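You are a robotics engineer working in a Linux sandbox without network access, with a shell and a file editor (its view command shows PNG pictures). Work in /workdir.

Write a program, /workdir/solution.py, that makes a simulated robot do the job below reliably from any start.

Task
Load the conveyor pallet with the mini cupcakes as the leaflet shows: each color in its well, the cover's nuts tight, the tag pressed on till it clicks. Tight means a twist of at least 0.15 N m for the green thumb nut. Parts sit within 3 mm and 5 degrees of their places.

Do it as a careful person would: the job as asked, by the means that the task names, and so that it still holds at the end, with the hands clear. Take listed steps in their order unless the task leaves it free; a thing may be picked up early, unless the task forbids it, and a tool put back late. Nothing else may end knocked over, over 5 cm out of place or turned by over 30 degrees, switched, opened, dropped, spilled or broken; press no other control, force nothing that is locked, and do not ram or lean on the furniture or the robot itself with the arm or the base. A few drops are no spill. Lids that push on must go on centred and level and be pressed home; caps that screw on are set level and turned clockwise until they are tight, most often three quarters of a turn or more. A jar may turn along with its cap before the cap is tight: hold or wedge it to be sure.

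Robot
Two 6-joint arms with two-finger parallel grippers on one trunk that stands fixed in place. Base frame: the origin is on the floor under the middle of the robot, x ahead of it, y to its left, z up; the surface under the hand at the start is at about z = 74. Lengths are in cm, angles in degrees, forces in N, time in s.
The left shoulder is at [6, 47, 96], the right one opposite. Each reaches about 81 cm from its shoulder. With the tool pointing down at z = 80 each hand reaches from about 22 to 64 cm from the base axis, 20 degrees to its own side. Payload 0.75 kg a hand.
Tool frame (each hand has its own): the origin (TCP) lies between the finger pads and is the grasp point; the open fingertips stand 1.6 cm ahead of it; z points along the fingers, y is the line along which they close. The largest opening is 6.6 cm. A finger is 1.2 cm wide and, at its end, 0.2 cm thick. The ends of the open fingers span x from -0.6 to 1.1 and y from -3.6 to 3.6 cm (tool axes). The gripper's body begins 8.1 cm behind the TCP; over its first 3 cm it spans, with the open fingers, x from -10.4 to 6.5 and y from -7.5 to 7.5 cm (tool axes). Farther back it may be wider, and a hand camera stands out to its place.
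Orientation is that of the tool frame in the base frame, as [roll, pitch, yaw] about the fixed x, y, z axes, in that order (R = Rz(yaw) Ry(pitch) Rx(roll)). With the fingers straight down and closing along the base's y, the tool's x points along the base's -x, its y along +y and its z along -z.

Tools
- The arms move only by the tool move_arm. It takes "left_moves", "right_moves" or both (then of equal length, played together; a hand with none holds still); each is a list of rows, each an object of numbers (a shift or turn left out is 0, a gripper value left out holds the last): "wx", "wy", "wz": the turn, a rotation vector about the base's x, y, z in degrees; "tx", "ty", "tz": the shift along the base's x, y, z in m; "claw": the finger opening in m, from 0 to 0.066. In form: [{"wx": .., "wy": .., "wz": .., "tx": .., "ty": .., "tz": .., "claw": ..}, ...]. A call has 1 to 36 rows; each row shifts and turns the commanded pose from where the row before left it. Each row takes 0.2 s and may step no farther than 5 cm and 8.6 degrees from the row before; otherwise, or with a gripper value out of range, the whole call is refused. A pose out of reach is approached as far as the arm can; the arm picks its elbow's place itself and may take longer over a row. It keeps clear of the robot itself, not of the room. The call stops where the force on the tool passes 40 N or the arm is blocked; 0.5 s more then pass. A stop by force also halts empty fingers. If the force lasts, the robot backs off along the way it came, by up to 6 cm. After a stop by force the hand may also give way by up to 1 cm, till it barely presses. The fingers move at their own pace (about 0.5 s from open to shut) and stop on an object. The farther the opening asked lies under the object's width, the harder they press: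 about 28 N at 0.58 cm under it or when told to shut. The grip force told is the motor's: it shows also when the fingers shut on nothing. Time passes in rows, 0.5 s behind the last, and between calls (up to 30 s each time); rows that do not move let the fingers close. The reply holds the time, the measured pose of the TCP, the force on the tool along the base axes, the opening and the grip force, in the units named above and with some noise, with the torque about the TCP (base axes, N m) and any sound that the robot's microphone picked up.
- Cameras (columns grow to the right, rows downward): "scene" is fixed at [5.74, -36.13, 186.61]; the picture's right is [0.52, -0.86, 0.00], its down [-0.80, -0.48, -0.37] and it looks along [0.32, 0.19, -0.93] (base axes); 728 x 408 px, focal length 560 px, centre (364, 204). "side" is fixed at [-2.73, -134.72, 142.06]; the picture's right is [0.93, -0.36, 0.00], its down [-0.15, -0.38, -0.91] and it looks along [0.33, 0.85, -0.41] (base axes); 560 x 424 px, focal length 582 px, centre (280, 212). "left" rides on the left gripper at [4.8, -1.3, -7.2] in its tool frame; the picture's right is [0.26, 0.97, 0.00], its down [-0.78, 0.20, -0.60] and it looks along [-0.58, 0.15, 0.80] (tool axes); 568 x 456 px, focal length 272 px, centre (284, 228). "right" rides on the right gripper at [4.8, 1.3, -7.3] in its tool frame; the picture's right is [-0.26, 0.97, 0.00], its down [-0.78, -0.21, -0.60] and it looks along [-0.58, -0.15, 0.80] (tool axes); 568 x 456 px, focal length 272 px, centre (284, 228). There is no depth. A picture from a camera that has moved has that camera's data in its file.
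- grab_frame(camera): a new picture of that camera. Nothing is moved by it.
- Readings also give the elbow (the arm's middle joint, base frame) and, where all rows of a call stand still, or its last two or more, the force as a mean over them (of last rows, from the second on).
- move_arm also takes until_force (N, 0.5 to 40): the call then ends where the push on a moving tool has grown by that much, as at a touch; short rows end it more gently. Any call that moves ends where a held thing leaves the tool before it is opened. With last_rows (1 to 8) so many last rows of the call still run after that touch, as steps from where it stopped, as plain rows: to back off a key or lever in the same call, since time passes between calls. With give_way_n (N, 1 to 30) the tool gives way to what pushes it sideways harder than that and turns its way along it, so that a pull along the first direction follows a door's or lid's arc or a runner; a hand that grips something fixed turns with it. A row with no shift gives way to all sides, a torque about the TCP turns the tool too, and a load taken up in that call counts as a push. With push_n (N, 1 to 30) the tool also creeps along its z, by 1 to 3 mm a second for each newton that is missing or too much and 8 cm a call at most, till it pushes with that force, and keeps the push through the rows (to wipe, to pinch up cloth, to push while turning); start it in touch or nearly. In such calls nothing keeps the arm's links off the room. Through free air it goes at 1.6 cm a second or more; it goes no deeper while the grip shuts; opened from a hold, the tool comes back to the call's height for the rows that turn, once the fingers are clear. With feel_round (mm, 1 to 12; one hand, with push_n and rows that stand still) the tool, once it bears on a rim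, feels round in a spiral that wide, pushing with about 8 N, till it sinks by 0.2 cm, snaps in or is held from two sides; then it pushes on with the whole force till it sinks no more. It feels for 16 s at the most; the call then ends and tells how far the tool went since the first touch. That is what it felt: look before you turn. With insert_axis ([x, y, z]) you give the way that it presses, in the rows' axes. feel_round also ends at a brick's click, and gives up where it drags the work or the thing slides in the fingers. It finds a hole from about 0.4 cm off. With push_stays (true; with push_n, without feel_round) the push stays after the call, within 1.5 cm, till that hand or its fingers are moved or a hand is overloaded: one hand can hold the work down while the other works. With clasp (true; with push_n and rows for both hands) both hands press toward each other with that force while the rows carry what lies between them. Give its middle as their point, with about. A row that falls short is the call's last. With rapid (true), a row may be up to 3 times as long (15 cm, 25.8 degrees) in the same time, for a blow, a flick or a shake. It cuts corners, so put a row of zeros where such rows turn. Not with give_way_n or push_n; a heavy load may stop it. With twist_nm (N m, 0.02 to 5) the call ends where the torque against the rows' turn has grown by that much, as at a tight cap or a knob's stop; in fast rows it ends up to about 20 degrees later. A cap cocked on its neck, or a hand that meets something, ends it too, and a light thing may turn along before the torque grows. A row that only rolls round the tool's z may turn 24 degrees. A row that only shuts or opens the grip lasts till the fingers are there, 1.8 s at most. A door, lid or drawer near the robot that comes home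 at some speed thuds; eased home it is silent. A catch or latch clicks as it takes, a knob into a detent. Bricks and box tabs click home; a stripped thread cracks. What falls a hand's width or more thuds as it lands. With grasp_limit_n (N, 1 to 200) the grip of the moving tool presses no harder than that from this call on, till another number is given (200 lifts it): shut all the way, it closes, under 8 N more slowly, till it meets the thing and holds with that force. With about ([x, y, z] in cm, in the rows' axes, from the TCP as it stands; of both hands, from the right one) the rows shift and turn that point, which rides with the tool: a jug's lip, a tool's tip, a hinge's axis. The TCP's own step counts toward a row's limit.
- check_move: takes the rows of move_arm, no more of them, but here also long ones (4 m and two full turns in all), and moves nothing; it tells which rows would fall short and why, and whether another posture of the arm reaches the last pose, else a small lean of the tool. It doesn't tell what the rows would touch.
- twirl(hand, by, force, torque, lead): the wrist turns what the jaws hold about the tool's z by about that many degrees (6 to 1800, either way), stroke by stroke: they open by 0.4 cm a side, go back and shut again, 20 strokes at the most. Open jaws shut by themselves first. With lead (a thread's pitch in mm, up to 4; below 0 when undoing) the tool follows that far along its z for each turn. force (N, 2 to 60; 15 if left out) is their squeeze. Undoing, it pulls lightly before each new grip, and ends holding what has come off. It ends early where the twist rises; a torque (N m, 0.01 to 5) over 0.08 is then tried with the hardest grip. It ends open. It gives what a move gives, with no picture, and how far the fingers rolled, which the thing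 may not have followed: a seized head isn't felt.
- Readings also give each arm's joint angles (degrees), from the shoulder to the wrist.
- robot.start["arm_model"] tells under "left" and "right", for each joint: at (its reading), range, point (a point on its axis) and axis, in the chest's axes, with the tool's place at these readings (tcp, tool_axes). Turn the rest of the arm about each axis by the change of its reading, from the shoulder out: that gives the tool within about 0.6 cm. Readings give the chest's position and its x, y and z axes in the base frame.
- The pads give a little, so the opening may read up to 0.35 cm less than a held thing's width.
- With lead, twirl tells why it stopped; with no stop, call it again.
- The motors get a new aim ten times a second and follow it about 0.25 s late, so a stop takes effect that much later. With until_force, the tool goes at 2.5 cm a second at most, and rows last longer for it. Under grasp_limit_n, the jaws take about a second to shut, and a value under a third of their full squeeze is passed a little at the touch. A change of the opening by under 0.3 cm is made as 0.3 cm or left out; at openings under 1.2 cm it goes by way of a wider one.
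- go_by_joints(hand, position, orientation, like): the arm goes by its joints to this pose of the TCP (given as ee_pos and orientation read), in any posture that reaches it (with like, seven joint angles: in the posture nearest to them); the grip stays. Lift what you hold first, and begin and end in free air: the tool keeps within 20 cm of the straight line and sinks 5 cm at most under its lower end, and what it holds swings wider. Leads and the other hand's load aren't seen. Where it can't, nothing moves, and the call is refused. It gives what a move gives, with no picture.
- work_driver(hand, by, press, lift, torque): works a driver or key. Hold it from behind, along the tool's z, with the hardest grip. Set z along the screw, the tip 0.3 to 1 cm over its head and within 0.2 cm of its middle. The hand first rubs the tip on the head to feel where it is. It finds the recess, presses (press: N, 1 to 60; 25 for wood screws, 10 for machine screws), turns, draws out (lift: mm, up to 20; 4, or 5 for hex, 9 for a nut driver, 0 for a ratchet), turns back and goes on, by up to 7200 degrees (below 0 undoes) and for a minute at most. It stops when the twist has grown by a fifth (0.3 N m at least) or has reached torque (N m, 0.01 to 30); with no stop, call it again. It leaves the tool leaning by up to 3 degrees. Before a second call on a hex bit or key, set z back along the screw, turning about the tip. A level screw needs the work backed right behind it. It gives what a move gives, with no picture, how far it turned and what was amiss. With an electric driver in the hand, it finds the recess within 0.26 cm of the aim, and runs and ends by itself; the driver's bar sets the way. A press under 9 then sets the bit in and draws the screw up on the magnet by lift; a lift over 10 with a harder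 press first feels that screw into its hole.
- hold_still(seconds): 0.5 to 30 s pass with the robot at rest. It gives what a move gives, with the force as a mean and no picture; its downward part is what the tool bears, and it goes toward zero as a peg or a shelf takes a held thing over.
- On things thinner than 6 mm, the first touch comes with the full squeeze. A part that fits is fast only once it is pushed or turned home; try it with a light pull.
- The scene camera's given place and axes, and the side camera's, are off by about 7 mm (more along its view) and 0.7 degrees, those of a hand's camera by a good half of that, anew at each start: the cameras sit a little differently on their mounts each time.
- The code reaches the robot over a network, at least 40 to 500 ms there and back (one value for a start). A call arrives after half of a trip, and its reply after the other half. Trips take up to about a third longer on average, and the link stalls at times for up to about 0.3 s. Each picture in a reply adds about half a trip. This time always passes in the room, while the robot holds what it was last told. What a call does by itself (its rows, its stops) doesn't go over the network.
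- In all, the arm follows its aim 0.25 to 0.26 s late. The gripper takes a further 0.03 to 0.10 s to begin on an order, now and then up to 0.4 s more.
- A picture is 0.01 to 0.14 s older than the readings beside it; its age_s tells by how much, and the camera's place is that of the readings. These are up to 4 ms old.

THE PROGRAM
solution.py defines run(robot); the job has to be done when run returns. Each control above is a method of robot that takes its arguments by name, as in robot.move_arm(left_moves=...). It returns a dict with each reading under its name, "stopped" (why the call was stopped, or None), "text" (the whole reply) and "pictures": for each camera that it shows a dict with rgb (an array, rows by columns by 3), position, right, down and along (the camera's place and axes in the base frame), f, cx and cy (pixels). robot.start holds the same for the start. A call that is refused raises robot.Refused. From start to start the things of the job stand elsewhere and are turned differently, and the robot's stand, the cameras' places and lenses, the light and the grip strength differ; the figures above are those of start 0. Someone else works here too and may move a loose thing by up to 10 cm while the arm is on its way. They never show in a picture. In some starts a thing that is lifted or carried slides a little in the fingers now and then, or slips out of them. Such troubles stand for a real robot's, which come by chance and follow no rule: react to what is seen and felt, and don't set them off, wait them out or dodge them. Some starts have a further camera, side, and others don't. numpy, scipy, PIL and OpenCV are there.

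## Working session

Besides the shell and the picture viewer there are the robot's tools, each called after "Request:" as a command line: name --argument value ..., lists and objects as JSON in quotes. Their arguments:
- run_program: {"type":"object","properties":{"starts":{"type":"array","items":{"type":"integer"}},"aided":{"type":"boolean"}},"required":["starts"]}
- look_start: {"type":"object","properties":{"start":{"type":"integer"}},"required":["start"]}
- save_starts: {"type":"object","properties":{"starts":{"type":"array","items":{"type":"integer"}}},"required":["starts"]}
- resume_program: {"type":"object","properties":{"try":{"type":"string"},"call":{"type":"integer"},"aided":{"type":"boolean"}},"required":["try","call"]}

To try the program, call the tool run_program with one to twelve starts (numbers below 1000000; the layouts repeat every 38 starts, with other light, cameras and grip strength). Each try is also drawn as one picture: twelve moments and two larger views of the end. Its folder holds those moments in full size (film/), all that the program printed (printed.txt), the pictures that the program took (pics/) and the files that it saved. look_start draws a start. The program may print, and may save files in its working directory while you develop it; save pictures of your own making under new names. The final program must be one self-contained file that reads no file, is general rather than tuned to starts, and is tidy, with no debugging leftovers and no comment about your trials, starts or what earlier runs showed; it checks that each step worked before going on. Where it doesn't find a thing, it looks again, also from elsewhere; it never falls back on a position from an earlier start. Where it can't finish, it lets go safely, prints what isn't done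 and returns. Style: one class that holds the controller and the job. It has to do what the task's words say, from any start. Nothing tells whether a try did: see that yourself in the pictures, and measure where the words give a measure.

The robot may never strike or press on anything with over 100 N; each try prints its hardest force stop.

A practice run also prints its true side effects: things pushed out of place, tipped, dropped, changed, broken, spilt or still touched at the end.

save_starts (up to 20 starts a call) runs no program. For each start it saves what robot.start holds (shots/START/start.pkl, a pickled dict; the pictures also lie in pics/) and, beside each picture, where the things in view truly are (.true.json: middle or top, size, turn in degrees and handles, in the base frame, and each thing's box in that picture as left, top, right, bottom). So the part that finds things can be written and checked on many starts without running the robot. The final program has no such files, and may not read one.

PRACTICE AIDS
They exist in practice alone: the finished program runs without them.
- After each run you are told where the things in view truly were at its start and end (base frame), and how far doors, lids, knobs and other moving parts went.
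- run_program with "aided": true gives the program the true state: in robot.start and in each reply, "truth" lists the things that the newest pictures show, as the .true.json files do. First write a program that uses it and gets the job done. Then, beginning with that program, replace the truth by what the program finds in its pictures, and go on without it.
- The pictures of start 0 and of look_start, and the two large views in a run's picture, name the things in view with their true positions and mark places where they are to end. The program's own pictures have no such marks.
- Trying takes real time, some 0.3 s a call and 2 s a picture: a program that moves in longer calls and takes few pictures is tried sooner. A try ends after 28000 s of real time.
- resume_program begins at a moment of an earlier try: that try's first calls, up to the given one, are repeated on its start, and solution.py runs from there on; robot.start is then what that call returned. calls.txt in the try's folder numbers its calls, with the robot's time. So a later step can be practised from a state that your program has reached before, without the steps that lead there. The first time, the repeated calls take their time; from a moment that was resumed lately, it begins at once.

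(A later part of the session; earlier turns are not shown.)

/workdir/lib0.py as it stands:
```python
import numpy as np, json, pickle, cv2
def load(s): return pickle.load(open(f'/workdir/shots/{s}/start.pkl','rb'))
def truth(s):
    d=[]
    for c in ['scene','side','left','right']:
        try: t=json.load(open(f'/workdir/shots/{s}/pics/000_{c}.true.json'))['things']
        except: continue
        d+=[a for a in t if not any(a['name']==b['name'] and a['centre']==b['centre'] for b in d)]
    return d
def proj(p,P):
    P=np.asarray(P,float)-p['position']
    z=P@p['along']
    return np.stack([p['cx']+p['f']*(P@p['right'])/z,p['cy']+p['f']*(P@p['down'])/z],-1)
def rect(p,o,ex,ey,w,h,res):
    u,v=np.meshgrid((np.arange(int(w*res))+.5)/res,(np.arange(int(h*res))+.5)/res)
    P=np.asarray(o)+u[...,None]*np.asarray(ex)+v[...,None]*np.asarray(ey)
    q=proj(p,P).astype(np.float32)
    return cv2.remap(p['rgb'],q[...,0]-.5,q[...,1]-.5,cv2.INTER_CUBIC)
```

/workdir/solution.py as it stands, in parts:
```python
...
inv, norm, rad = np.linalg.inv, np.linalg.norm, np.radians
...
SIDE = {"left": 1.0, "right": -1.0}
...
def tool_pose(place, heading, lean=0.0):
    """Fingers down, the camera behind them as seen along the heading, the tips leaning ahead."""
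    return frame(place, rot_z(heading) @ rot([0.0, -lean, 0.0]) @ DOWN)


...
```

```bash
cd /workdir && cat src/60_skills.py src/70_job.py src/90_run.py
```

```text
    # ------------------------------------------------------------ taking and setting down

    def reach_for(self, hand, thing, hold, opening):
        """Brings the open fingers round a thing, looking at it on the way."""
        self.grip(hand, opening)
        self.travel(hand, backed(self.pose(thing) @ hold, 9))
        for back in (4.5, 0):
            self.expect(hand, thing)
            self.move(hand, backed(self.pose(thing) @ hold, back), step=1.5)
        self.expect(hand, thing)
        self.settle(hand, self.pose(thing) @ hold, 0.1)

    def holds(self, hand, kind):
        return abs(self.opening(hand) - GRIPS[kind].width) < 0.4 and self.reply[hand + "_grasp_force"] > 1

    def close_on(self, hand, kind):
        self.grip(hand, GRIPS[kind].shut, grasp_limit_n=GRIPS[kind].squeeze)
        if not self.holds(hand, kind):
            raise RuntimeError(f"the {hand} hand has no hold of the {kind}")

    def take(self, part, plan):
        hand = plan.hand
        self.park(OTHER[hand])
        self.reach_for(hand, part, plan.hold, GRIPS[part.kind].opening)
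        self.close_on(hand, part.kind)
        self.taken_from = part.parent, self.relation(part, part.parent)[0]
        self.attach(part, hand, np.r_[0.15, 0.15, 0.05, rad([1.2, 1.2, 2])])
        self.move(hand, raised(self.pose(hand), 3), step=1.0)
        self.watch(hand)

    def check_hold(self, hand):
        part = self.held_by(hand)
        if not self.holds(hand, part.kind):
            raise RuntimeError(f"the {name_of(part)} has left the fingers")
        self.loosen(part, np.r_[0.03, 0.03, 0.03, rad([0.3, 0.3, 0.3])])
        return part

    def watch(self, hand, *marks):
        """Checks how the held part lies in the fingers. Tells whether the picture shows one of the marks, too."""
        part = self.check_hold(hand)
        *shown, held = self.look(hand, *marks, part)
        if held is False:
            raise RuntimeError(f"the {name_of(part)} has shifted in the fingers")
        return any(shown)

    def marks(self):
        """What shows where the pallet is."""
        return [self.pallet] + [self.nest] * (self.nest.done and not self.cover.done)

    def tool_for(self, hand, parent, place, height=0.0):
        """The tool's pose at which the held part is so high over a place, given in the parent's axes."""
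        return self.pose(parent) @ raised(place, height) @ inv(self.relation(self.held_by(hand), hand)[0])

    def hover(self, hand, parent, place, high, low):
        """Carries the held part over the place, and brings it down by sight to just above it."""
        marks = self.marks() if parent else []
        self.travel(hand, self.tool_for(hand, parent, place, high))
        if not self.watch(hand, *marks) and marks:
            raise RuntimeError("the pallet isn't where it should be")
        self.move(hand, self.tool_for(hand, parent, place, low), step=1.2)
        self.watch(hand, *marks)
        self.settle(hand, self.tool_for(hand, parent, place, low), 0.07)

    def lower(self, hand, parent, place, height):
        self.move(hand, self.tool_for(hand, parent, place, height), step=0.5, free=False)

    def let_go(self, hand, parent, place, spread):
        part = self.held_by(hand)
        self.grip(hand, GRIPS[part.kind].opening)
        self.attach(part, parent, spread, place)

    def rise(self, hand, by=5.0):
        self.move(hand, raised(self.pose(hand), by), step=1.5)

    def check_seat(self, hand, part, place, within):
        seen = self.look(hand, *self.marks(), part)[-1]
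        if not seen or norm(own_step(place, self.relation(part, self.pallet)[0])[:3]) > within:
            raise RuntimeError(f"the {name_of(part)} doesn't sit in its place")

    def set_down(self, hand, parent, place):
        part = self.held_by(hand)
        self.hover(hand, parent, place, 5.0 if parent else 3.0, 1.7)
        self.lower(hand, parent, place, 0.0)
        self.let_go(hand, parent, place, np.r_[0.25, 0.25, 0.15 if parent else 0.02, rad([1.5, 1.5, 1.5])])
        self.rise(hand)
        self.expect(hand, part)

    # ------------------------------------------------------------ making room

    def seat_of(self, part, shift=(0, 0, 0)):
        return frame(shift) @ self.pose(self.pallet) @ part.seat.pose

    def loose_parts(self):
        return [part for part in self.load if part.parent is None]

    def pair_up(self, shift=(0, 0, 0)):
        """Gives each of two like parts the seat that suits it better."""
        for pair in combinations(self.loose_parts(), 2):
            if pair[0].colour and pair[0].colour == pair[1].colour:
                kept, swapped = (sum(effort(part.kind, self.pose(part), self.seat_of(owner, shift))
                                     for part, owner in zip(pair, owners)) for owners in (pair, pair[::-1]))
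                if swapped < kept - 0.1:
                    pair[0].seat, pair[1].seat = pair[1].seat, pair[0].seat

    def put_aside(self, part, shift=(0, 0, 0), in_the_way=lambda kind, pose: False):
        """Moves a small part to a free spot from which its seat is easy to reach. Tells whether it could."""
        start, obstacles, radius = self.pose(part), self.obstacles(part), SOLIDS[part.kind][0][2]
        xs, ys = (np.arange(low + radius, high - radius, 1.5) for low, high in zip(*self.table))
        places = np.array([(x, y, TABLE) for x in xs for y in ys])
        room = np.min([sweep_gap(self.pose(self.pallet), shift, places), norm(places - start[:3, 3], axis=1)] + [
            distance_to(SOLIDS[kind], apply(inv(pose), places + UP)) for kind, pose in obstacles], 0) - radius
        seat, tried = self.seat_of(part, shift), []

        def cost(place, gap):
            spot = upright(place)
            return (lean_cost(least_lean(start, spot)) + 2 * effort(part.kind, spot, seat) + 0.15 * max(0, 5.5 - gap) ** 2
                    + 0.02 * norm(place - start[:3, 3]) + 0.2 * max(0, away(nearest_hand(spot), spot) - 54))

        for place, _ in sorted(zip(places[room > 2.4], room[room > 2.4]), key=lambda spot: cost(*spot)):
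            if len(tried) < 20 and all(norm(place - old) > 4 for old in tried) and not in_the_way(part.kind, upright(place)):
                tried.append(place)
                plan = plan_carry(part.kind, start, upright(place), obstacles)
                if plan:
                    self.take(part, plan)
                    self.set_down(plan.hand, None, upright(place) @ plan.turn)
                    return True
        return False

    def fetch(self, part):
        """Takes the part so that it can be seated; gives the hand and the part's place on the pallet."""
        for _ in range(3):
            plan = plan_carry(part.kind, self.pose(part), self.seat_of(part), self.obstacles(part), seating=True)
            if plan:
                self.take(part, plan)
                return plan.hand, part.seat.pose @ plan.turn
            nearest = sorted((other for other in self.loose_parts() if other.colour),
                             key=lambda other: norm((self.pose(other) - self.pose(part))[:3, 3]))
            if not any(self.put_aside(other) for other in nearest[:3]):
                break
        raise RuntimeError(f"no hand can bring the {name_of(part)} to its place")

    def stud_reach(self, shift=(0, 0, 0)):
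        return max(away(nearest_hand(seat), seat) for seat in (self.seat_of(part, shift) for part in self.load if part.kind == "nut"))

    def plan_slide(self):
        """How far to slide the pallet, so that upright hands reach its studs and all seats are easy to reach,
        how each hand holds its stud on the way (not at all if it may stay), and whether that place suits all parts."""
        pallet, loose = self.pose(self.pallet), self.loose_parts()
        starts = [self.pose(part) for part in loose]
        outlines = [apply(start, footprint(part.kind)) for part, start in zip(loose, starts)]
        large = self.obstacles(*(thing for thing in self.things if thing.parent or thing.colour), self.pallet)
        walls = np.vstack([np.zeros((1, 3))] + [apply(pose, footprint(kind)) for kind, pose in large])
        costs = {}
        for shift in ((x, y, 0) for x in np.arange(-21, 7, 1.5) for y in np.arange(-24, 25, 1.5)):
            slides, strip = any(shift), apply(pallet, footprint("pallet"))[:, 0].min() + shift[0] - self.table[0][0]
            if slides and (sweep_gap(pallet, shift, walls).min() < 1.5 or strip < 5.3):
                continue
            self.pair_up(shift)
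            short = max(0, self.stud_reach(shift) - (55.8 if slides else 57.3))
            costs[shift] = slides + 0.05 * norm(shift) + 20 * (short > 0) + short + sum(
                effort(part.kind, start, self.seat_of(part, shift)) * (0.5 if part.colour else 1.2)
                + slides * (sweep_gap(pallet, shift, outline).min() < 1.5) for part, start, outline in zip(loose, starts, outlines))
        boxed_in = [(part.kind, start) for part, start in zip(loose, starts)
                    if part.colour and not plan_carry(part.kind, start, start, large)]
        choices = []
        for shift in sorted(costs, key=costs.get):
            holds = self.stud_holds(shift, large) if any(shift) else {}
            if holds is not None:
                plans = [plan_carry(part.kind, start, self.seat_of(part, shift), [], seating=True)
                         for part, start in zip(loose, starts) if not part.colour]
                plans += [plan_carry(kind, start, start, self.once_loaded(shift)) for kind, start in boxed_in]
                choices.append((costs[shift] + 15 * plans.count(None), shift, holds, all(plans)))
                if all(plans) or len(choices) > 30:
                    break
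        _, shift, holds, suits = min(choices)
        self.pair_up(shift)
        return np.array(shift), holds, suits

    def stud_holds(self, shift, obstacles):
        """Each hand's pose in the pallet's axes as it holds the stud on its side for a slide, or None."""
        pallet, holds = self.pose(self.pallet), {}
        for hand, stud in zip(HANDS, sorted((frame((x, y, 0)) for x, y in STUDS), key=lambda stud: -(pallet @ stud)[1, 3])):
            plan = plan_carry("stud", pallet @ stud, frame(shift) @ pallet @ stud, obstacles, hands=[hand])
            if plan is None:
                return None
            holds[hand] = stud @ plan.hold
        return holds

    def once_loaded(self, shift):
        """The large obstacles, as they will be when the pallet has slid and its cover is on."""
        return ([(part.kind, self.seat_of(part, shift)) for part in (self.nest, self.cover)]
                + [("pallet", frame(shift) @ self.pose(self.pallet))] + self.obstacles(self.pallet, *self.load))

    def slide_paths(self, shift, starts):
        count = int(norm(shift) / 0.7) + 3
        return {hand: [frame(shift * part) @ start for part in (1 - np.cos(np.linspace(0, np.pi, count))) / 2]
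                for hand, start in starts.items()}

    def slide(self, shift, holds):
        """Draws the pallet over the table, each hand by one of its studs."""
        self.park(*HANDS)
        for hand, hold in holds.items():
            self.reach_for(hand, self.pallet, hold, GRIPS["stud"].opening)
        for hand in HANDS:
            self.close_on(hand, "stud")
        before = np.mean([self.pose(hand)[:3, 3] for hand in HANDS], 0)
        try:
            self.follow(self.slide_paths(shift, {hand: self.pose(hand) for hand in HANDS}))
        finally:
            went = (np.mean([self.pose(hand)[:3, 3] for hand in HANDS], 0) - before) * (1, 1, 0)
            self.attach(self.pallet, None, np.r_[0.4, 0.4, 0.01, rad([0.1, 0.1, 2])], frame(went) @ self.pose(self.pallet))
        self.follow({hand: [self.pose(hand)] for hand in HANDS})
        for hand in HANDS:
            self.grip(hand, GRIPS["stud"].opening)
        for hand in HANDS:
            self.rise(hand, 8)
            self.expect(hand, self.pallet)

    def clear_up(self, shift, holds):
        """Puts aside the small parts that are in the way of the slide, or that the loaded pallet would cut off."""
        pallet = self.pose(self.pallet)
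        hands = sum(self.slide_paths(shift, {hand: pallet @ hold for hand, hold in holds.items()}).values(), [])

        loaded = self.once_loaded(shift)

        def blocks(kind, pose):
            return bool(holds) and (sweep_gap(pallet, shift, apply(pose, footprint(kind))).min() < 1.5
                                    or gaps(hands, hand_points(GRIPS["stud"].opening), [(kind, pose)]).min() < 0.6)

        def in_the_way(kind, pose):
            plan = not blocks(kind, pose) and plan_carry(kind, pose, pose, loaded)
            return not plan or plan.cost > 9

        for _ in self.load:
            parts = [part for part in self.loose_parts() if part.colour and in_the_way(part.kind, self.pose(part))]
            parts.sort(key=lambda part: (part.kind != "cupcake", -self.pose(part)[1, 3]))
            if not any(self.put_aside(part, shift, in_the_way) for part in parts):
                break
        for part in parts:
            if blocks(part.kind, self.pose(part)):
                raise RuntimeError(f"the {name_of(part)} is in the pallet's way")

    def make_room(self):
        for _ in range(3):
            shift, holds, suits = self.plan_slide()
            self.clear_up(shift, holds)
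            if holds:
                self.slide(shift, holds)
            if not holds or suits and self.stud_reach() < 57.5:
                break
        self.workplace = self.pose(self.pallet)

    # ------------------------------------------------------------ the leaflet's steps

    def fit_plate(self, plate):
        """Puts the nest or the cover over the two studs, while the other hand's camera watches the far one."""
        hand, place = self.fetch(plate)
        helper, top = OTHER[hand], STUD_TOP - SEAT[plate.kind]

        def ear_height():
            """How high the higher ear is; inf if that isn't seen. From right above, the clear cover shows badly."""
            self.check_hold(hand)
            own = self.look(hand, *self.marks(), *[plate] * (plate is self.nest))
            *shown, seen = self.look(helper, *self.marks(), plate)
            if not any(shown + own[:len(shown)]):
                raise RuntimeError("the pallet isn't where it should be")
            ears = apply(self.relation(plate, self.pallet)[0], [(x, y, 0) for x, y in STUDS])
            return np.inf if seen is False else ears[:, 2].max()

        self.travel(hand, self.tool_for(hand, self.pallet, place, 6.5 if plate is self.cover else 4.5))
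        ear = min(apply(self.pose(self.pallet), [(x, y, STUD_TOP) for x, y in STUDS]),
                  key=lambda point: norm(point - SHOULDER[helper]))
        if not self.aim_camera(helper, ear, 19, 25):
            helper = hand
        ear_height()
        self.move(hand, self.tool_for(hand, self.pallet, place, top + 0.9), step=1.2)
        ear_height()
        for _ in range(5):
            self.settle(hand, self.tool_for(hand, self.pallet, place, top + 0.35), 0.07, 4)
            ear_height()
            wiggle = [upright((radius * np.cos(k * np.pi / 4), radius * np.sin(k * np.pi / 4), top - 0.3 - 0.022 * k),
                              rad(3 * radius * np.sin(k * np.pi / 2.7)))
                      for k in range(22) for radius in [0.16 * min(1, k / 6, (21 - k) / 4)]]
            self.move(hand, *(self.tool_for(hand, self.pallet, place @ step) for step in wiggle), step=0.5, free=False)
            if ear_height() < STUD_TOP - 0.4:
                break
        else:
            raise RuntimeError(f"the {plate.kind} doesn't go over the studs")
        self.lower(hand, self.pallet, place, -0.3)
        if ear_height() > SEAT[plate.kind] + 0.4:
            raise RuntimeError(f"the {plate.kind} doesn't go down")
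        self.lower(hand, self.pallet, place, 0.0)
        self.let_go(hand, self.pallet, place, np.r_[0.1, 0.1, 0.1, rad([0.5, 0.3, 0.4])])
        self.rise(hand, 7)
        self.check_seat(helper, plate, place, 0.35)

    def seat_cupcake(self, cupcake):
        hand, place = self.fetch(cupcake)
        self.set_down(hand, self.pallet, place)
        self.check_seat(hand, cupcake, place, 0.6)

    def roll(self, hand, degrees, strokes, squeeze):
        """Strokes about the tool's own axis, clockwise with the fingers shut and back with them open. It ends
        shut after a turn, and gives the twist that the wrist then holds."""
        arm = self.arms[hand]
        forth, back = ([row_of(np.r_[0, 0, 0, arm.command[:3, 2] * rad(way * degrees / 3)])] * 3 + [{}] for way in (1, -1))
        rows = ([{"claw": 0.0}] + forth + [{"claw": TURN_OPENING / 100}] + back) * strokes
        arm.command = arm.command @ upright((0, 0, 0), rad(degrees))
        return self.play({hand: rows[:-5]}, grasp_limit_n=squeeze)[hand + "_moment"][2]

    def screw_on(self, nut):
        """Sets the nut on its stud, and turns it until it is down on the cover and the twist is well over the least."""
        if nut.parent is None:
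            hand, place = self.fetch(nut)
            self.hover(hand, self.pallet, place, 4.5, STUD_TOP - SEAT["nut"] + 0.4)
            self.lower(hand, self.pallet, place, 0.3)
            self.watch(hand, self.pallet)
            self.let_go(hand, self.pallet, raised(place, 0.6), np.r_[0.05, 0.05, 0.15, rad([1, 1, 0])])
        hand = nearest_hand(self.seat_of(nut))

        def hold(height):
            middle = hold_for("nut", 0 if nut.seat.pose[0, 3] < 0 else np.pi, 0)
            return raised(nut.seat.pose, height) @ middle @ upright((0, 0, 0), rad(-STROKE / 2))

        if norm((self.pose(hand) - self.pose(nut))[:3, 3]) > 4:
            self.park(OTHER[hand])
            self.reach_for(hand, nut, inv(self.relation(nut, self.pallet)[0]) @ hold(0.3), GRIPS["nut"].opening)
        twists, squeeze = [], GRIPS["nut"].squeeze
        for _ in range(24):
            self.grip(hand, TURN_OPENING)
            self.loosen(nut, [0.01, 0.01, 0.05, 0, 0, 0])
            if not self.look(hand, self.pallet, nut)[1]:
                raise RuntimeError("the nut isn't on its stud")
            height = self.relation(nut, self.pallet)[0][2, 3] - SEAT["nut"]
            self.settle(hand, self.pose(self.pallet) @ hold(np.clip(height, 0, 0.6)), 0.08)
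            twists.append(self.roll(hand, STROKE, 4 if squeeze < 20 else 1, squeeze))
            gained = twists[-1] - np.median(twists[:5])
            if squeeze > 20 and gained > TIGHT + 0.03:
                break
            squeeze = 25 if gained > 0.1 and height < 0.3 else GRIPS["nut"].squeeze
        else:
            raise RuntimeError("the nut doesn't get tight")
        self.grip(hand, GRIPS["nut"].opening)
        self.rise(hand)
        self.loosen(nut, [0.03, 0.03, 0.15, 0, 0, 0])
        self.check_seat(hand, nut, nut.seat.pose, 0.35)

    def press_on(self, tag):
        """Sets the tag on its pin and presses on it with the shut fingers, harder by steps, until it clicks."""
        if tag.parent is None:
            hand, place = self.fetch(tag)
            self.hover(hand, self.pallet, place, 4.5, PIN_TOP - SEAT["tag"] + 0.4)
            self.lower(hand, self.pallet, place, 0.0)
            self.watch(hand, self.pallet)
            self.let_go(hand, self.pallet, raised(place, 0.1), np.r_[0.1, 0.1, 0.2, rad([2, 2, 0])])
            self.rise(hand, 4)
            self.check_seat(hand, tag, tag.seat.pose, 0.5)
        plan = plan_carry("tag", self.seat_of(tag), self.seat_of(tag), self.obstacles(tag), seating=True)
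        if plan is None:
            raise RuntimeError("no hand reaches the tag")
        hand, tips = plan.hand, inv(self.relation(tag, self.pallet)[0]) @ tag.seat.pose @ frame(turn=plan.hold[:3, :3])
        self.park(OTHER[hand])
        self.reach_for(hand, tag, raised(tips, 2.3) @ frame((-0.3, 0, -1.55)), 0.0)
        self.move(hand, raised(self.pose(hand), -0.45), step=0.3, free=False)
        self.clicked = False
        try:
            for self.arms[hand].push in range(14, 100, 7):
                reply = self.follow({hand: [self.pose(hand)]})
                if self.clicked or norm(reply[hand + "_ft_force"]) > 35:
                    break
        finally:
            self.arms[hand].push = 0.0
        self.rise(hand)
        if not self.clicked:
            raise RuntimeError("the tag hasn't clicked")
        self.grip(hand, GRIPS["tag"].opening)
        self.check_seat(hand, tag, tag.seat.pose, 0.35)

    # ------------------------------------------------------------ the job

    def get_ready(self):
        for hand in HANDS:
            if not self.arms[hand].parked:
                self.resume_control(hand)
                self.move(hand, raised(self.pose(hand), 3), tool_pose([30, 30 * SIDE[hand], 102], rad(-35) * SIDE[hand]),
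                          PARKED[hand], step=4.0)
                self.arms[hand].parked = True
        self.survey()
        for hand in HANDS:
            self.calibrate(hand)

    def fill(self, seats):
        """Fills one more of a step's seats: the hardest to reach first, but last those that need both hands."""
        def rank(part):
            cost = effort(part.kind, self.pose(part), self.seat_of(part))
            return part.parent is None, cost >= 5, -cost

        moved = self.workplace is None or norm((self.pose(self.pallet) - self.workplace)[:3, 3]) > 2
        if moved and self.cover.parent is None:
            self.make_room()
        self.pair_up()
        part = min((part for part in self.load if not part.done and any(part.seat is seat for seat in seats)), key=rank)
        {"nest": self.fit_plate, "cupcake": self.seat_cupcake, "cover": self.fit_plate,
         "nut": self.screw_on, "tag": self.press_on}[part.kind](part)
        part.done = True

    def withdraw(self):
        """Puts back what a hand still holds, and takes the hands away."""
        for hand in sorted(HANDS, key=lambda hand: self.held_by(hand) is not None):
            part = self.held_by(hand)
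            if part and not self.holds(hand, part.kind):
                part.parent = part.base = part = None
            if not self.arms[hand].parked:
                if not part:
                    self.grip(hand, min(OPEN, self.opening(hand) + 1.2))
                self.rise(hand, 4 if self.pose(hand)[2, 3] < 95 else 0)
                self.resume_control(hand)
                if part:
                    self.travel(hand, self.tool_for(hand, *self.taken_from, 2.0))
                    self.look(hand, part)
                    self.lower(hand, *self.taken_from, 0.0)
                    self.let_go(hand, *self.taken_from, SLACK_RESTING)
                    self.rise(hand)
                self.park(hand)

    def attempt(self, step, *arguments):
        """Does a step; after a mishap it puts things back, looks the table over and tries again."""
        for again in range(5):
            try:
                if again:
                    self.withdraw()
                    self.survey()
                step(*arguments)
                return True
            except (RuntimeError, self.robot.Refused) as mishap:
                print(f"At {self.reply['clock']:.0f} s: {mishap}")
        return False

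    def work(self):
        if self.attempt(self.get_ready):
            all(self.attempt(self.fill, step) for step in STEPS for _ in step)
        try:
            self.withdraw()
        except (RuntimeError, self.robot.Refused) as mishap:
            print(f"The hands could not be taken away: {mishap}")
        left = [name_of(part) for part in self.load if not part.done]
        print("Not done: " + ", ".join(left) if left else "The pallet is loaded.")


def run(robot):
    PalletLoader(robot).work()
```

```bash
cd /workdir && cat src/30_vision.py src/45_fit.py src/47_find.py && cat exp_base.py mk.sh dall.sh dry.py e0.py e1.py ed.py
```

```text
# ---------------------------------------------------------------- pictures

def project(picture, points):
    """Pixels of points given in the camera's axes."""
    depth = np.maximum(points[..., 2:], 0.5)
    return picture["f"] * points[..., :2] / depth + [picture["cx"] - 0.5, picture["cy"] - 0.5]


def sample(image, pixels):
    pixels = np.asarray(pixels, np.float32)
    return cv2.remap(image, pixels[..., 0], pixels[..., 1], cv2.INTER_LINEAR, borderMode=cv2.BORDER_REPLICATE)


def tint(rgb, name):
    """One plane of a picture in which things of the named colour stand out, on a like scale for all."""
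    red, green, blue = np.moveaxis(np.asarray(rgb, np.float32), -1, 0)
    level = red + green + blue + 45
    if name == "light":
        return np.sqrt(level / 810)
    if name == "cream":
        return np.sqrt(level / 810) + (2 * red - green - blue) / level
    return {"blue": 1.5 * (blue - red), "green": 2 * green - red - blue, "orange": 1.2 * (red - blue),
            "red": 2 * red - green - blue}[name] / level


def ring(x, y, radius, count=None):
    count = count or max(12, int(radius * 16))
    angles = 2 * np.pi * np.arange(count) / count
    return np.stack([x + radius * np.cos(angles), y + radius * np.sin(angles)], 1)


def rounded(corners, step=0.4):
    """The outline of a polygon whose corners are given as x, y and radius, counter-clockwise."""
    corners = np.array(corners, float)
    points = []
    for before, (*corner, radius), after in zip(np.roll(corners, 1, 0), corners, np.roll(corners, -1, 0)):
        back, ahead = [(other[:2] - corner) / norm(other[:2] - corner) for other in (before, after)]
        for angle in np.linspace(0, np.pi / 2, 5 if radius else 1):
            points.append(corner + radius * (back * (1 - np.sin(angle)) + ahead * (1 - np.cos(angle))))
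    return np.concatenate([np.linspace(a, b, int(np.ceil(norm(b - a) / step)), endpoint=False)
                           for a, b in zip(points, points[1:] + points[:1])])


def flat_edge(outline, z):
    """The middles and the lengthwise steps of a closed outline; the thing lies to the left of each step."""
    steps = np.roll(outline, -1, 0) - outline
    return np.c_[outline + steps / 2, np.full(len(steps), z)], np.c_[steps, np.zeros(len(steps))]


def plate_edge(outline, low, high, eye):
    """The silhouette of a plate: its lower edge where the side faces the eye, else its upper edge."""
    points, steps = flat_edge(outline, high)
    points[(np.cross(steps, UP) * (eye - points)).sum(1) > 0, 2] = low
    return points, steps


def round_edge(profile, eye, x=0.0, y=0.0):
    """The silhouette of a convex body of revolution, given as pairs of radius and height."""
    points = np.concatenate([np.c_[ring(x, y, radius, 32), np.full(32, z)] for radius, z in profile])
    along = points.mean(0) - eye
    across = np.cross(along, [0.6, 0.8, 0.01])
    axes = np.array([v / norm(v) for v in (across, np.cross(along, across), along)])
    seen = (points - eye) @ axes.T
    order = cv2.convexHull((1000 * seen[:, :2] / seen[:, 2:]).astype(np.float32), clockwise=True, returnPoints=False)
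    hull = points[order[:, 0]]
    hull = np.concatenate([np.linspace(a, b, int(np.ceil(norm(b - a) / 0.3)), endpoint=False)
                           for a, b in zip(hull, np.roll(hull, -1, 0))])
    steps = np.roll(hull, -1, 0) - hull
    return hull + steps / 2, steps


def fit_edges(picture, thing, pose, doubt, hidden):
    """Fits a part's edges to the picture, from its expected pose in the camera's axes and that pose's
    covariance. Gives the fitted pose, what the edges tell about it, and how much of them was found."""
    height, width = picture["rgb"].shape[:2]
    planes = {}

    def visible_edges(pose):
        parts = edges_of(thing, inv(pose)[:3, 3])
        names = np.concatenate([[name] * len(points) for name, points, _ in parts])
        points, steps = (np.concatenate([part[k] for part in parts]) for k in (1, 2))
        seen = apply(pose, points)
        pixels = project(picture, seen)
        keep = (seen[:, 2] > 2) & (np.abs(pixels - [width / 2, height / 2]) < [width / 2 - 4, height / 2 - 4]).all(1)
        keep[keep] = ~hidden(points[keep], pixels[keep], pose)
        names, points, steps, seen, pixels = (a[keep] for a in (names, points, steps, seen, pixels))
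        along = project(picture, apply(pose, points + steps / 2)) - project(picture, apply(pose, points - steps / 2))
        length = norm(along, axis=1) + 1e-9
        lens = np.concatenate([np.broadcast_to(np.eye(2), (len(seen), 2, 2)), -seen[:, :2, None] / seen[:, 2:, None]], 2)
        shift = picture["f"] / seen[:, 2:, None] * lens @ pose[:3, :3]
        for name in set(names) - set(planes):
            planes[name] = tint(picture["rgb"], name)
        return SimpleNamespace(names=names, pixels=pixels, length=length, along=along / length[:, None],
                               out=along[:, ::-1] * [-1, 1] / length[:, None],
                               slope=np.concatenate([shift, np.cross(points[:, None], shift)], 2))

    def read(images, edge, pixels):
        values = np.zeros(pixels.shape[:-1], np.float32)
        for name in set(edge.names):
            values[edge.names == name] = sample(images[name], pixels[edge.names == name])
        return values

    def spread_of(edge, doubt):
        return np.sqrt(np.einsum("nai,ij,naj->n", edge.slope, doubt, edge.slope).mean())

    edge = visible_edges(pose)
    if len(edge.names) < 8:
        return None
    rough = ROUGHNESS.get(thing.kind, 0.0) * picture["f"] / pose[2, 3]
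    expected, step, cloud = pose, np.zeros(6), doubt
    chance = np.random.default_rng(0)
    for _ in range(5):
        spread = spread_of(edge, cloud)
        if spread < 1.5:
            break
        blur = np.clip(spread / 5, 1.0, 4.0)
        soft = {name: cv2.GaussianBlur(plane, (0, 0), blur) for name, plane in planes.items()}
        tries = step + chance.multivariate_normal(np.zeros(6), 1.5 * cloud, 3000, check_valid="ignore")
        pixels = edge.pixels[:, None] + (edge.slope @ tries.T).transpose(0, 2, 1)
        reach = 1.3 * blur * edge.out[:, None]
        drop = np.clip(read(soft, edge, pixels - reach) - read(soft, edge, pixels + reach), -0.05, 0.15)
        score = np.sqrt(edge.length) @ drop
        best = tries[np.argsort(-score)[:12]]
        step, cloud = best[:3].mean(0), 0.5 * np.cov(best.T) + 0.06 * cloud
    pose = expected @ nudge(step)
    firmness = inv(doubt + 1e-10 * np.eye(6))
    for radius in (7, 5, 3, 3, 2.5):
        radius += round(2 * rough)
        edge = visible_edges(pose)
        if len(edge.names) < 8:
            return None
        offsets = np.arange(-radius - 1, radius + 1.1, 0.5)
        across = edge.pixels[:, None] + offsets[:, None] * edge.out[:, None]
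        profile = sum(read(planes, edge, across + k * edge.along[:, None]) for k in (-1, 0, 1)) / 3
        drop, offsets = profile[:, :-4] - profile[:, 4:], offsets[2:-2]
        peak = np.clip(np.argmax(drop * np.exp(-0.5 * (offsets / radius) ** 2), 1), 1, len(offsets) - 2)
        before, strength, after = (drop[np.arange(len(peak)), peak + k] for k in (-1, 0, 1))
        miss = offsets[peak] + 0.5 * np.clip(0.5 * (before - after) / np.minimum(before - 2 * strength + after, -1e-6), -1, 1)
        found = strength > 0.025
        share = np.minimum(edge.length, 8) / max(8, np.minimum(edge.length, 8).sum() / (10 if rough else 40))
        rows = np.c_[np.einsum("na,nai->ni", edge.out, edge.slope), np.ones(len(miss))]
        off = own_step(expected, pose)
        scale, step = max(0.5, rough, radius / 4 - 0.1), np.zeros(7)
        for _ in range(3):
            weight = found * share / (scale ** 2 + (miss - rows @ step) ** 2)
            info, pull = rows.T @ (weight[:, None] * rows), rows.T @ (weight * miss)
            info[6, 6] += 0.4 ** -2
            step = np.linalg.solve(info + np.pad(firmness, (0, 1)), pull - np.r_[firmness @ off, 0])
        fitted, pose = pose, pose @ nudge(step[:6])
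    good = found & (np.abs(miss - rows @ step) < 1.2 + 1.5 * rough)
    return SimpleNamespace(pose=fitted, info=info[:6, :6] - np.outer(info[6, :6], info[6, :6]) / info[6, 6],
                           pull=pull[:6] - info[6, :6] * pull[6] / info[6, 6], surprise=off @ firmness @ off,
                           length=edge.length.sum(), part=edge.length @ good / edge.length.sum(),
                           edge=edge, miss=miss - rows @ step, good=good, bias=step[6])


def own_step(start, goal):
    """The small step, in the start's own axes, that leads to the goal."""
    between = inv(start) @ goal
    return np.r_[between[:3, 3], rot_vector(between)]



# ---------------------------------------------------------------- finding things on the table

CELL = 0.5
GRID = np.stack(np.meshgrid(np.arange(5, 95, CELL), np.arange(-85, 75, CELL), indexing="ij"), -1)
WORK_AREA = (np.abs(GRID - (46, -5)) < (33, 65)).all(-1)


def top_view(picture, eye, image, z):
    """The image as it falls on a plane so high over the table; zero where the camera doesn't see."""
    pixels = project(picture, apply(inv(eye), np.dstack([GRID, np.full(GRID.shape[:2], TABLE + z)])))
    return cv2.remap(image.astype(np.float32), *np.moveaxis(pixels, -1, 0).astype(np.float32), cv2.INTER_LINEAR)


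def cover_up(mask, picture, pose, solids):
    """Marks in the mask what the solids hide; the pose is theirs in the camera's axes."""
    for x, y, half_x, half_y, _, low, high in solids:
        corners = apply(pose, [(x + i * (half_x + 0.5), y + j * (half_y + 0.5), z)
                               for i in (-1, 1) for j in (-1, 1) for z in (low, high)])
        cv2.fillConvexPoly(mask, cv2.convexHull(project(picture, corners).round().astype(np.int32)), 1)


def find_by_outline(picture, eye, mask, thing):
    """The pose on the table at which a large part's outline matches best, in a list that may be empty."""
    layers, whole = [], 0.0
    for name, points, steps in edges_of(thing, 1000 * UP):
        if thing.kind == "cover":           # its ears and its knob show best
            steps = steps * np.where((np.abs(points[:, :1]) > 11) | (points[:, 2:] > 5), 3, 1)
        levels = 2.5 * np.round(points[:, 2] / 2.5) if np.ptp(points[:, 2]) > 2 else 0 * points[:, 2] + points[0, 2]
        for z in set(levels):
            plane = cv2.GaussianBlur(top_view(picture, eye, tint(picture["rgb"], name), z), (0, 0), 0.8)
            seen = cv2.erode(top_view(picture, eye, 1 - mask, z), np.ones((5, 5))) > 0.99
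            rise = np.array(np.gradient(plane)).transpose(1, 2, 0) @ [1, 1j]
            layers.append((np.fft.fft2(seen * rise / np.maximum(np.abs(rise), 0.012)),
                           points[levels == z, :2] @ [1, 1j], steps[levels == z, :2] @ [1j, -1]))
        whole += norm(steps[:, :2], axis=1).sum()
    best = ({"leaflet": 0.8, "cover": 0.52}.get(thing.kind, 0.6) * whole, [])
    for yaw in rad(np.arange(*{"pallet": (0, 360), "leaflet": (-135, -45)}.get(thing.kind, (0, 180)), 3)):
        spectrum = 0
        for rises, places, inward in layers:
            places, pattern = places * np.exp(1j * yaw) / CELL, np.zeros(GRID.shape[:2], complex)
            np.add.at(pattern, (places.real.round().astype(int), places.imag.round().astype(int)), inward)
            spectrum = spectrum + rises * np.fft.fft2(pattern * np.exp(1j * yaw)).conj()
        score = np.fft.ifft2(spectrum).real * WORK_AREA * (thing.kind != "leaflet" or GRID[..., 0] > 45)
        if score.max() > best[0]:
            best = (score.max(), [upright([*GRID[np.unravel_index(score.argmax(), score.shape)], TABLE], yaw)])
    return best[1]


def find_by_colour(picture, eye, mask, thing):
    """The poses on the table of round patches of a small part's colour and size, the best first."""
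    rgb = cv2.GaussianBlur(picture["rgb"].astype(np.float32), (0, 0), 0.7) + 1
    near = (np.abs(GRID - (45, -8)) < (20, 45)).all(-1) & (top_view(picture, eye, 1 - mask, 0) > 0.99)
    table = top_view(picture, eye, rgb, 0)[near]
    if len(table) < 500:
        return []
    rgb /= np.median(table[np.argsort(table.sum(1))[len(table) // 5:len(table) // 2]], 0)
    level, (least, most, *hue) = rgb.mean(2), COLOURS[thing.colour]
    stray = norm(-np.diff(rgb, axis=2) / level[..., None] - hue, axis=2) / (0.03 + 0.05 * least + 0.2 * norm(hue))
    likeness = np.exp(-0.5 * (stray ** 2 + (np.log(level / np.clip(level, least, most)) / 0.2) ** 2)) * (1 - mask)
    radius, z = {"cupcake": (2.0, 3.8), "nut": (1.3, 1.2), "tag": (1.2, 1.3)}[thing.kind]
    away = CELL * norm(np.mgrid[-8:9, -8:9], axis=0)
    disc, around = away < 0.85 * radius, np.abs(away - radius - 1.1) < 0.4
    score = cv2.filter2D(top_view(picture, eye, likeness, z), -1, disc / disc.sum() - 1.5 * around / around.sum())
    score *= WORK_AREA
    poses = []
    while score.max() > 0.42 and len(poses) < 6:
        distance = norm(GRID - GRID[np.unravel_index(score.argmax(), score.shape)], axis=2)
        weight = np.maximum(score - 0.6 * score.max(), 0) * (distance < radius)
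        poses.append(upright([*(GRID * weight[..., None]).sum((0, 1)) / weight.sum(), TABLE]))
        score[distance < 1.6 * radius] = 0
    return poses


import pickle,sys,time
TRIES=3
np.set_printoptions(suppress=True,precision=2,linewidth=200)
KIND={'conveyor pallet':'pallet','nest plate':'nest','clear cover':'cover','green thumb nut':'nut','orange tag':'tag'}
MID={'cupcake':2.7,'nut':.8,'tag':.9,'nest':1.8,'cover':3.9,'pallet':1.9}
class Lab(PalletLoader):
    def __init__(s,robot):
        s.log=[]; s.out=open('log.txt','w'); s.truth=robot.start.get('truth'); s.npic=0; s.last_fit=None
        super().__init__(robot)
    def say(s,*a): print(*a,file=s.out,flush=True)
    def where(s):
        f=sys._getframe(2); n=[]
        while f and len(n)<4:
            if f.f_code.co_name not in('move','follow','look','expect','<listcomp>','<genexpr>','grab','play','wrapped','observe'): n.append(f.f_code.co_name)
            f=f.f_back
        return '<'.join(n[:3])
    def grab(s,c):
        r=s.robot.grab_frame(camera=c); p=r['pictures'][c]; s.truth=r.get('truth'); s.npic+=1
        s.log.append(dict(cam=c,n=s.npic,tag=s.where(),clock=s.reply['clock'],pic={k:v for k,v in p.items() if k!='rgb'},truth=s.truth,fits=[],opening={h:s.opening(h) for h in HANDS}))
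        s.note(); return p
    def note(s):
        e=s.log[-1]; e.update(eye=s.pose(s.cameras[e['cam']]),tools={h:s.pose(h) for h in HANDS},things=[(t.kind,t.colour,s.pose(t)) for t in s.things])
    def off(s,t):
        T=[a for a in s.truth or [] if KIND.get(a['name'],'cupcake' if 'mini' in a['name'] else None)==t.kind and (not t.colour or t.colour in a['name'])]
        if not T: return ''
        m=apply(s.pose(t),[0,0,MID[t.kind]]); a=min(T,key=lambda a:norm(m-a['centre']))
        return 'true %s tilt %s off %s'%(a['centre'],a['tilt'],m-a['centre'])
    def observe(s,c,p,t):
        f=super().observe(c,p,t); l=s.last_fit; e=s.log[-1]
        M=s.relation(t,t.parent)[0] if t.parent else None
        s.say('   #%d'%s.npic,e['tag'].split('<')[0],c,name_of(t),'ok' if f else 'BAD',*(('p%.2f l%d s%.0f'%(l.part,l.length,l.surprise),) if l else ()),s.off(t),*(('rel',M[:3,3],'tl %.1f'%np.degrees(np.arccos(min(1,s.pose(t)[2,2])))) if t.parent else ()))
        e['fits'].append((t.kind,f,l and (l.edge.pixels.astype(np.float32),l.good,None))); s.note()
        return f
    def play(s,rows,**o):
        try: return super().play(rows,**o)
        finally:
            r=s.reply
            if r['stopped'] or r.get('heard') or 'heard' in r['text']: s.say('!!! t%.0f'%r['clock'],s.where(),r['stopped'],r.get('heard'),[l for l in r['text'].split('\n') if 'heard' in l])
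    def follow(s,paths,free=False,**o):
        r=super().follow(paths,free,**o)
        for h,ps in paths.items():
            e=pose_error(ps[-1],s.pose(h)); s.say('t%.0f'%r['clock'],s.where(),h,ps[-1][:3,3],'err',e[:3],np.degrees(e[3:]).round(1),'F',r[h+'_ft_force'],'w',r[h+'_grip_width'],'push %d'%s.arms[h].push if s.arms[h].push else '')
        return r
    def close_on(s,h,k):
        try: super().close_on(h,k)
        finally: s.say('GRIP',h,k,s.opening(h),s.reply[h+'_grasp_force'])
    def roll(s,h,*a):
        m=super().roll(h,*a); s.say('ROLL',h,a,m,'w',s.opening(h),'lag %.2f'%np.degrees(inverse(h,s.arms[h].command)[5]-s.arms[h].joints[5]),'F',s.reply[h+'_ft_force']); return m
    def withdraw(s): s.say('== WITHDRAW'); super().withdraw()
    def attempt(s,step,*a):
        for again in range(TRIES):
            try:
                if again: s.withdraw(); s.survey()
                step(*a); return True
            except (RuntimeError,s.robot.Refused) as m:
                print(f"At {s.reply['clock']:.0f} s: {m}"); s.say('== MISHAP',m)
        return False
    def save(s): pickle.dump(s.log,open('log.pkl','wb'))
def traced(name):
    def wrapped(s,*a,**k):
        s.say('== %s t%.0f'%(name,s.reply['clock']),*[name_of(x) if hasattr(x,'kind') else '%s lean %.0f cost %.1f'%(x.hand,np.degrees(np.arccos(-x.hold[2,2])),x.cost) if hasattr(x,'hold') else x if isinstance(x,np.ndarray) else '' for x in a])
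        try: return getattr(PalletLoader,name)(s,*a,**k)
        except Exception as e: s.say('== FAILED',name,repr(e)); raise
    setattr(Lab,name,wrapped)
for n in 'survey calibrate take put_aside slide fit_plate seat_cupcake screw_on press_on'.split(): traced(n)
def run(robot):
    s=Lab(robot)
    try: s.work()
    finally: s.save()
#!/bin/bash
# mk.sh experiment.py  -> solution.py
cat src/*.py exp_base.py $1 > solution.py
(python3 dry.py $(seq 0 18) > v/d0.txt &  python3 dry.py $(seq 19 37) > v/d1.txt; wait); cat v/d0.txt v/d1.txt | sed -E 's/\([0-5]\.[0-9]\)//g' | cut -c1-230
"""kinematic dry run of the planner"""
from d1 import *
from lib0 import load
import time,traceback
class Rob:
    class Refused(Exception): pass
class Dry(PalletLoader):
    def __init__(s,n,L=None):
        r=Rob(); r.start=load(n); super().__init__(r); s.reply=dict(r.start); s.ev=[]; s.L=L or layout(n); s.ims=[]; s.n=n; s.worst=9; s.tw=0; s.dist=0
        if not any(k=='leaflet' for k,c,p in s.L):
            P=[p for k,c,p in s.L if k=='pallet'][0]; far=max([P[0,3]+13]+[p[0,3]+4 for k,c,p in s.L if c and abs(p[1,3]-P[1,3])<24])
            s.L.append(('leaflet',None,pickle.load(open('leaflets.pkl','rb'))[n]))
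    def search(s,c,parts):
        L=list(s.L)
        for p in parts:
            if p.base is None:
                i=next(i for i,e in enumerate(L) if e[0]==p.kind and e[1]==p.colour); p.base=L.pop(i)[2]
        return []
    def look(s,c,*t): return [True]*len(t)
    def resume_control(s,h): pass
    def holds(s,h,k): return True
    def grip(s,h,w,**o):
        t=o and min(s.things,key=lambda t:norm((s.pose(t)-s.pose(h))[:2,3])); s.reply[h+'_grip_width']=GRIPS[t.kind].width if t and t.kind in GRIPS else w
    def follow(s,paths,free=False,**o):
        for h,ps in paths.items():
            for p in ps:
                j=np.degrees(inverse(h,p))
                if norm(wrist_of(p)-SHOULDER[h])>60.3 or abs(j[5])>172 or j[4]<5 or j[4]>125 or abs(j[3])>110: s.ev.append('UNREACH %s %s'%(h,j.round())); break
            if len(paths)==1:
                held=s.held_by(h); g=gaps(ps,hand_points(s.opening(h)),[o for o in s.obstacles() if norm((o[1]-ps[-1])[:2,3])>1.5 and norm((o[1]-ps[0])[:2,3])>1.5 and not(o[0]=='pallet' and s.opening(h)<2.5)]).min()
                if g<0: s.ev.append('HIT %s %.1f %s'%(h,g,[f.name for f in traceback.extract_stack()[-4:-1]]))
            s.arms[h].joints=inverse(h,ps[-1]); s.arms[h].parked=False
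            if s.arms[h].push>15: s.clicked=True
        o=[apply(s.pose(h),hand_points(4)) for h in HANDS]; d=norm(o[0][:,None]-o[1],axis=2).min()
        if d<4: s.ev.append('HANDS %.1f'%d)
        return s.reply
    def roll(s,h,d,n,q):
        nut=min(s.things,key=lambda t:norm((s.pose(t)-s.pose(h))[:2,3])); nut.base[2,3]=max(3,nut.base[2,3]-.1); return .4 if nut.base[2,3]<3.01 else .1
    def take(s,p,plan):
        s.ev.append('%s%s:%s%d(%.1f)'%((p.colour or p.kind)[:2],'' if s.fin else '*',plan.hand[0].upper(),round(np.degrees(np.arccos(-plan.hold[2,2]))),plan.cost)); super().take(p,plan)
    fin=True
    def put_aside(s,*a):
        s.fin=False; r=super().put_aside(*a); s.fin=True; return r
    def snap(s): s.ims.append(draw([(t.kind,t.colour,s.pose(t)) for t in s.things],str(s.n)))
    def slide(s,sh,ho):
        s.ev.append('SLIDE%s%s'%(sh[:2],[int(round(np.degrees(np.arccos(-p[2,2])))) for p in ho.values()])); super().slide(sh,ho); s.snap()
if __name__=='__main__':
    ims=[]
    for n in map(int,sys.argv[1:] or range(38)):
        t0=time.time(); d=Dry(n)
        import io,contextlib; f=io.StringIO()
        with contextlib.redirect_stdout(f): d.work()
        print(n,'%.0fs'%(time.time()-t0),' '.join(d.ev),'' if f.getvalue()=='The pallet is loaded.\n' else '\n    '+f.getvalue().replace('\n',' | ')[:300],flush=True); ims+=d.ims[:1]
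    if ims: sheet(ims,5,'v/dry%s.png'%(sys.argv[1:] or [''])[0])

import re
def run(robot):
    s=Lab(robot)
    for hand in HANDS:
        s.resume_control(hand)
        s.move(hand, raised(s.pose(hand), 3), tool_pose([30, 30 * SIDE[hand], 102], rad(-35) * SIDE[hand]), PARKED[hand], step=4.0)
    out=[]
    for hand in HANDS:
      s.move(hand,tool_pose([32,20*SIDE[hand],100],rad(-45*SIDE[hand])),step=4)
      for y in ((0,22,42) if hand=='left' else (-12,)):
        for z,lean in ((75.9,0),(78,0),(81,0),(77,18),(77,30)):
            line=[]
            for h in range(-180,180,30):
                goal=tool_pose([33,y,z],rad(h),rad(lean))
                if not reachable(hand,goal) or not reachable(hand,frame((-10,0,0))@goal): line.append('  - '); continue
                mid=path_between(hand,s.arms[hand].command,raised(goal,100-z),20)
                mid=[mid[len(mid)//2],mid[-1]]
                xs=np.arange(33,17,-.5)
                ps=[s.arms[hand].command]+mid+[frame((x-33,0,0))@goal for x in xs]
                try: r=robot.check_move(**{hand+'_moves':[row_of(pose_error(b,a)) for a,b in zip(ps,ps[1:])]})
                except robot.Refused as e: line.append(' ref'); continue
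                m=re.search(r'\(row (\d+): ([^;]*);',r['text'])
                x=xs[max(0,int(m.group(1))-3)] if m else 17
                why=m.group(2) if m else ''
                out.append((hand,y,z,lean,h,x,why,r['text'])); line.append('%4.1f'%x+('' if 'body' in why or not why else '?'))
            print(hand,y,z,lean,' '.join(line))
      s.move(hand,PARKED[hand],step=4)
    pickle.dump(out,open('body.pkl','wb'))
import glob
def sub(a,b):
    fs=[f for f in glob.glob('/workdir/src/*.py') if a in open(f).read()]
    assert len(fs)==1 and open(fs[0]).read().count(a)==1,(fs,a)
    t=open(fs[0]).read(); open(fs[0],'w').write(t.replace(a,b))
def between(a,z,b):
    fs=[f for f in glob.glob('/workdir/src/*.py') if a in open(f).read()]
    assert len(fs)==1 and open(fs[0]).read().count(a)==1,(fs,a)
    t=open(fs[0]).read(); i=t.index(a); j=t.index(z,i) if z else len(t); open(fs[0],'w').write(t[:i]+b+t[j:])
```

```bash
cd /workdir && cat src/*.py > solution.py && cat d1.py | head -30 && cat > fitstand.py <<'E'
import pickle,numpy as np
from solution import *
from scipy.optimize import least_squares,differential_evolution
D=[d for d in pickle.load(open('runs/023_start10/body.pkl','rb')) if 'body' in d[6] and 17.5<d[5]<33]
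print(len(D))
P=np.array([tool_pose([d[5]+.25,d[1],d[2]],rad(d[4]),rad(d[3])) for d in D]); S=np.array([SIDE[d[0]] for d in D])
def sd(p,X,Z):
    q=p[...,::2]-(X,Z); return norm(np.maximum(q,0),axis=-1)+np.minimum(q.max(-1),0)
def model(v):
    X,Z,m,a,b,h,cx,cz,f=v
    pts=np.array([(i*a,j*b,z) for i in(-1,1) for j in(-1,1) for z in np.linspace(-h,-h-6,4)]+[(cx,0,z) for z in np.linspace(cz,cz-4,3)]+[(0,j*f,z) for j in(-1,1) for z in np.linspace(1.6,-h,6)])
    W=np.einsum('nij,kj->nki',P[:,:3,:3],pts)+P[:,None,:3,3]
    return sd(W,X,Z).min(1)-m
for m in (1,2,3,4):
    f=lambda u:model(np.r_[u[:2],m,u[2:]])
    r=differential_evolution(lambda u:(f(u)**2).mean(),[(8,20),(70,90),(0,5),(0,9),(0,12),(2,10),(-12,0),(0,5)],seed=1,maxiter=150,tol=1e-3)
    e=f(r.x); print(m,r.x.round(1),e.std().round(2),e.min().round(2),e.max().round(2))
E
python3 fitstand.py
```

```text
from tools import *
from lib0 import truth
KIND={'conveyor pallet':'pallet','nest plate':'nest','clear cover':'cover','green thumb nut':'nut','orange tag':'tag'}
def layout(s):
    out=[]
    for t in truth(s):
        k=KIND.get(t['name'],'cupcake' if 'mini' in t['name'] else 'leaflet' if 'leaflet' in t['name'] else None)
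        P=upright([*t['centre'][:2],TABLE],rad(t['yaw']))
        if k=='leaflet': P=P@frame([0,-9.65,0])
        if k: out.append((k,t['name'].split()[0] if k in('cupcake','nut','tag') else None,P))
    return out
COL={'pink':(255,130,170),'white':(255,255,255),'brown':(150,90,50),'green':(0,220,0),'orange':(255,150,0),'pallet':(200,200,200),'nest':(60,120,255),'cover':(0,255,255),'leaflet':(255,255,0)}
def draw(L,label='',S=2.6):
    im=np.zeros((int(75*S),int(130*S),3),np.uint8)+40
    px=lambda p:np.round(np.c_[(55-p[:,1])*S,(88-p[:,0])*S]).astype(np.int32)
    for h in HANDS:
        for r in (57.5,67.5): cv2.polylines(im,[px(ring(*SHOULDER[h][:2],r))],True,(90,90,90) if r<60 else (65,65,65))
    for k,c,P in L:
        cv2.polylines(im,[px(apply(P,footprint(k)))],True,COL[c or k])
        if k=='pallet':
            for x,y in STUDS+(PIN,): cv2.circle(im,tuple(px(apply(P,[[x,y,0]]))[0].tolist()),1,(255,0,0),-1)
    cv2.putText(im,label,(3,12),0,.45,(255,255,0)); im[0]=0; im[:,0]=0
    return im
def sheet(ims,n,f):
    while len(ims)%n: ims.append(0*ims[0])
    cv2.imwrite(f,np.vstack([np.hstack(ims[i:i+n]) for i in range(0,len(ims),n)])[...,::-1])
if __name__=='__main__':
    sheet([draw(layout(s),str(s)) for s in range(38)],5,'v/lay.png')
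    for s in range(38):
        L=layout(s)
152
1 [17.2 84.8  1.7  6.2  4.8  4.9 -8.5  2.8] 0.43 -1.13 0.87
2 [16.2 84.2  1.8  6.2  5.1  5.  -8.7  1.4] 0.44 -1.13 0.87
3 [15.2 83.6  1.8  6.2  5.2  5.  -8.8  1.7] 0.45 -1.12 0.88
4 [14.1 83.3  1.9  6.2  5.3  5.  -9.   1.5] 0.46 -1.1 0.9
```

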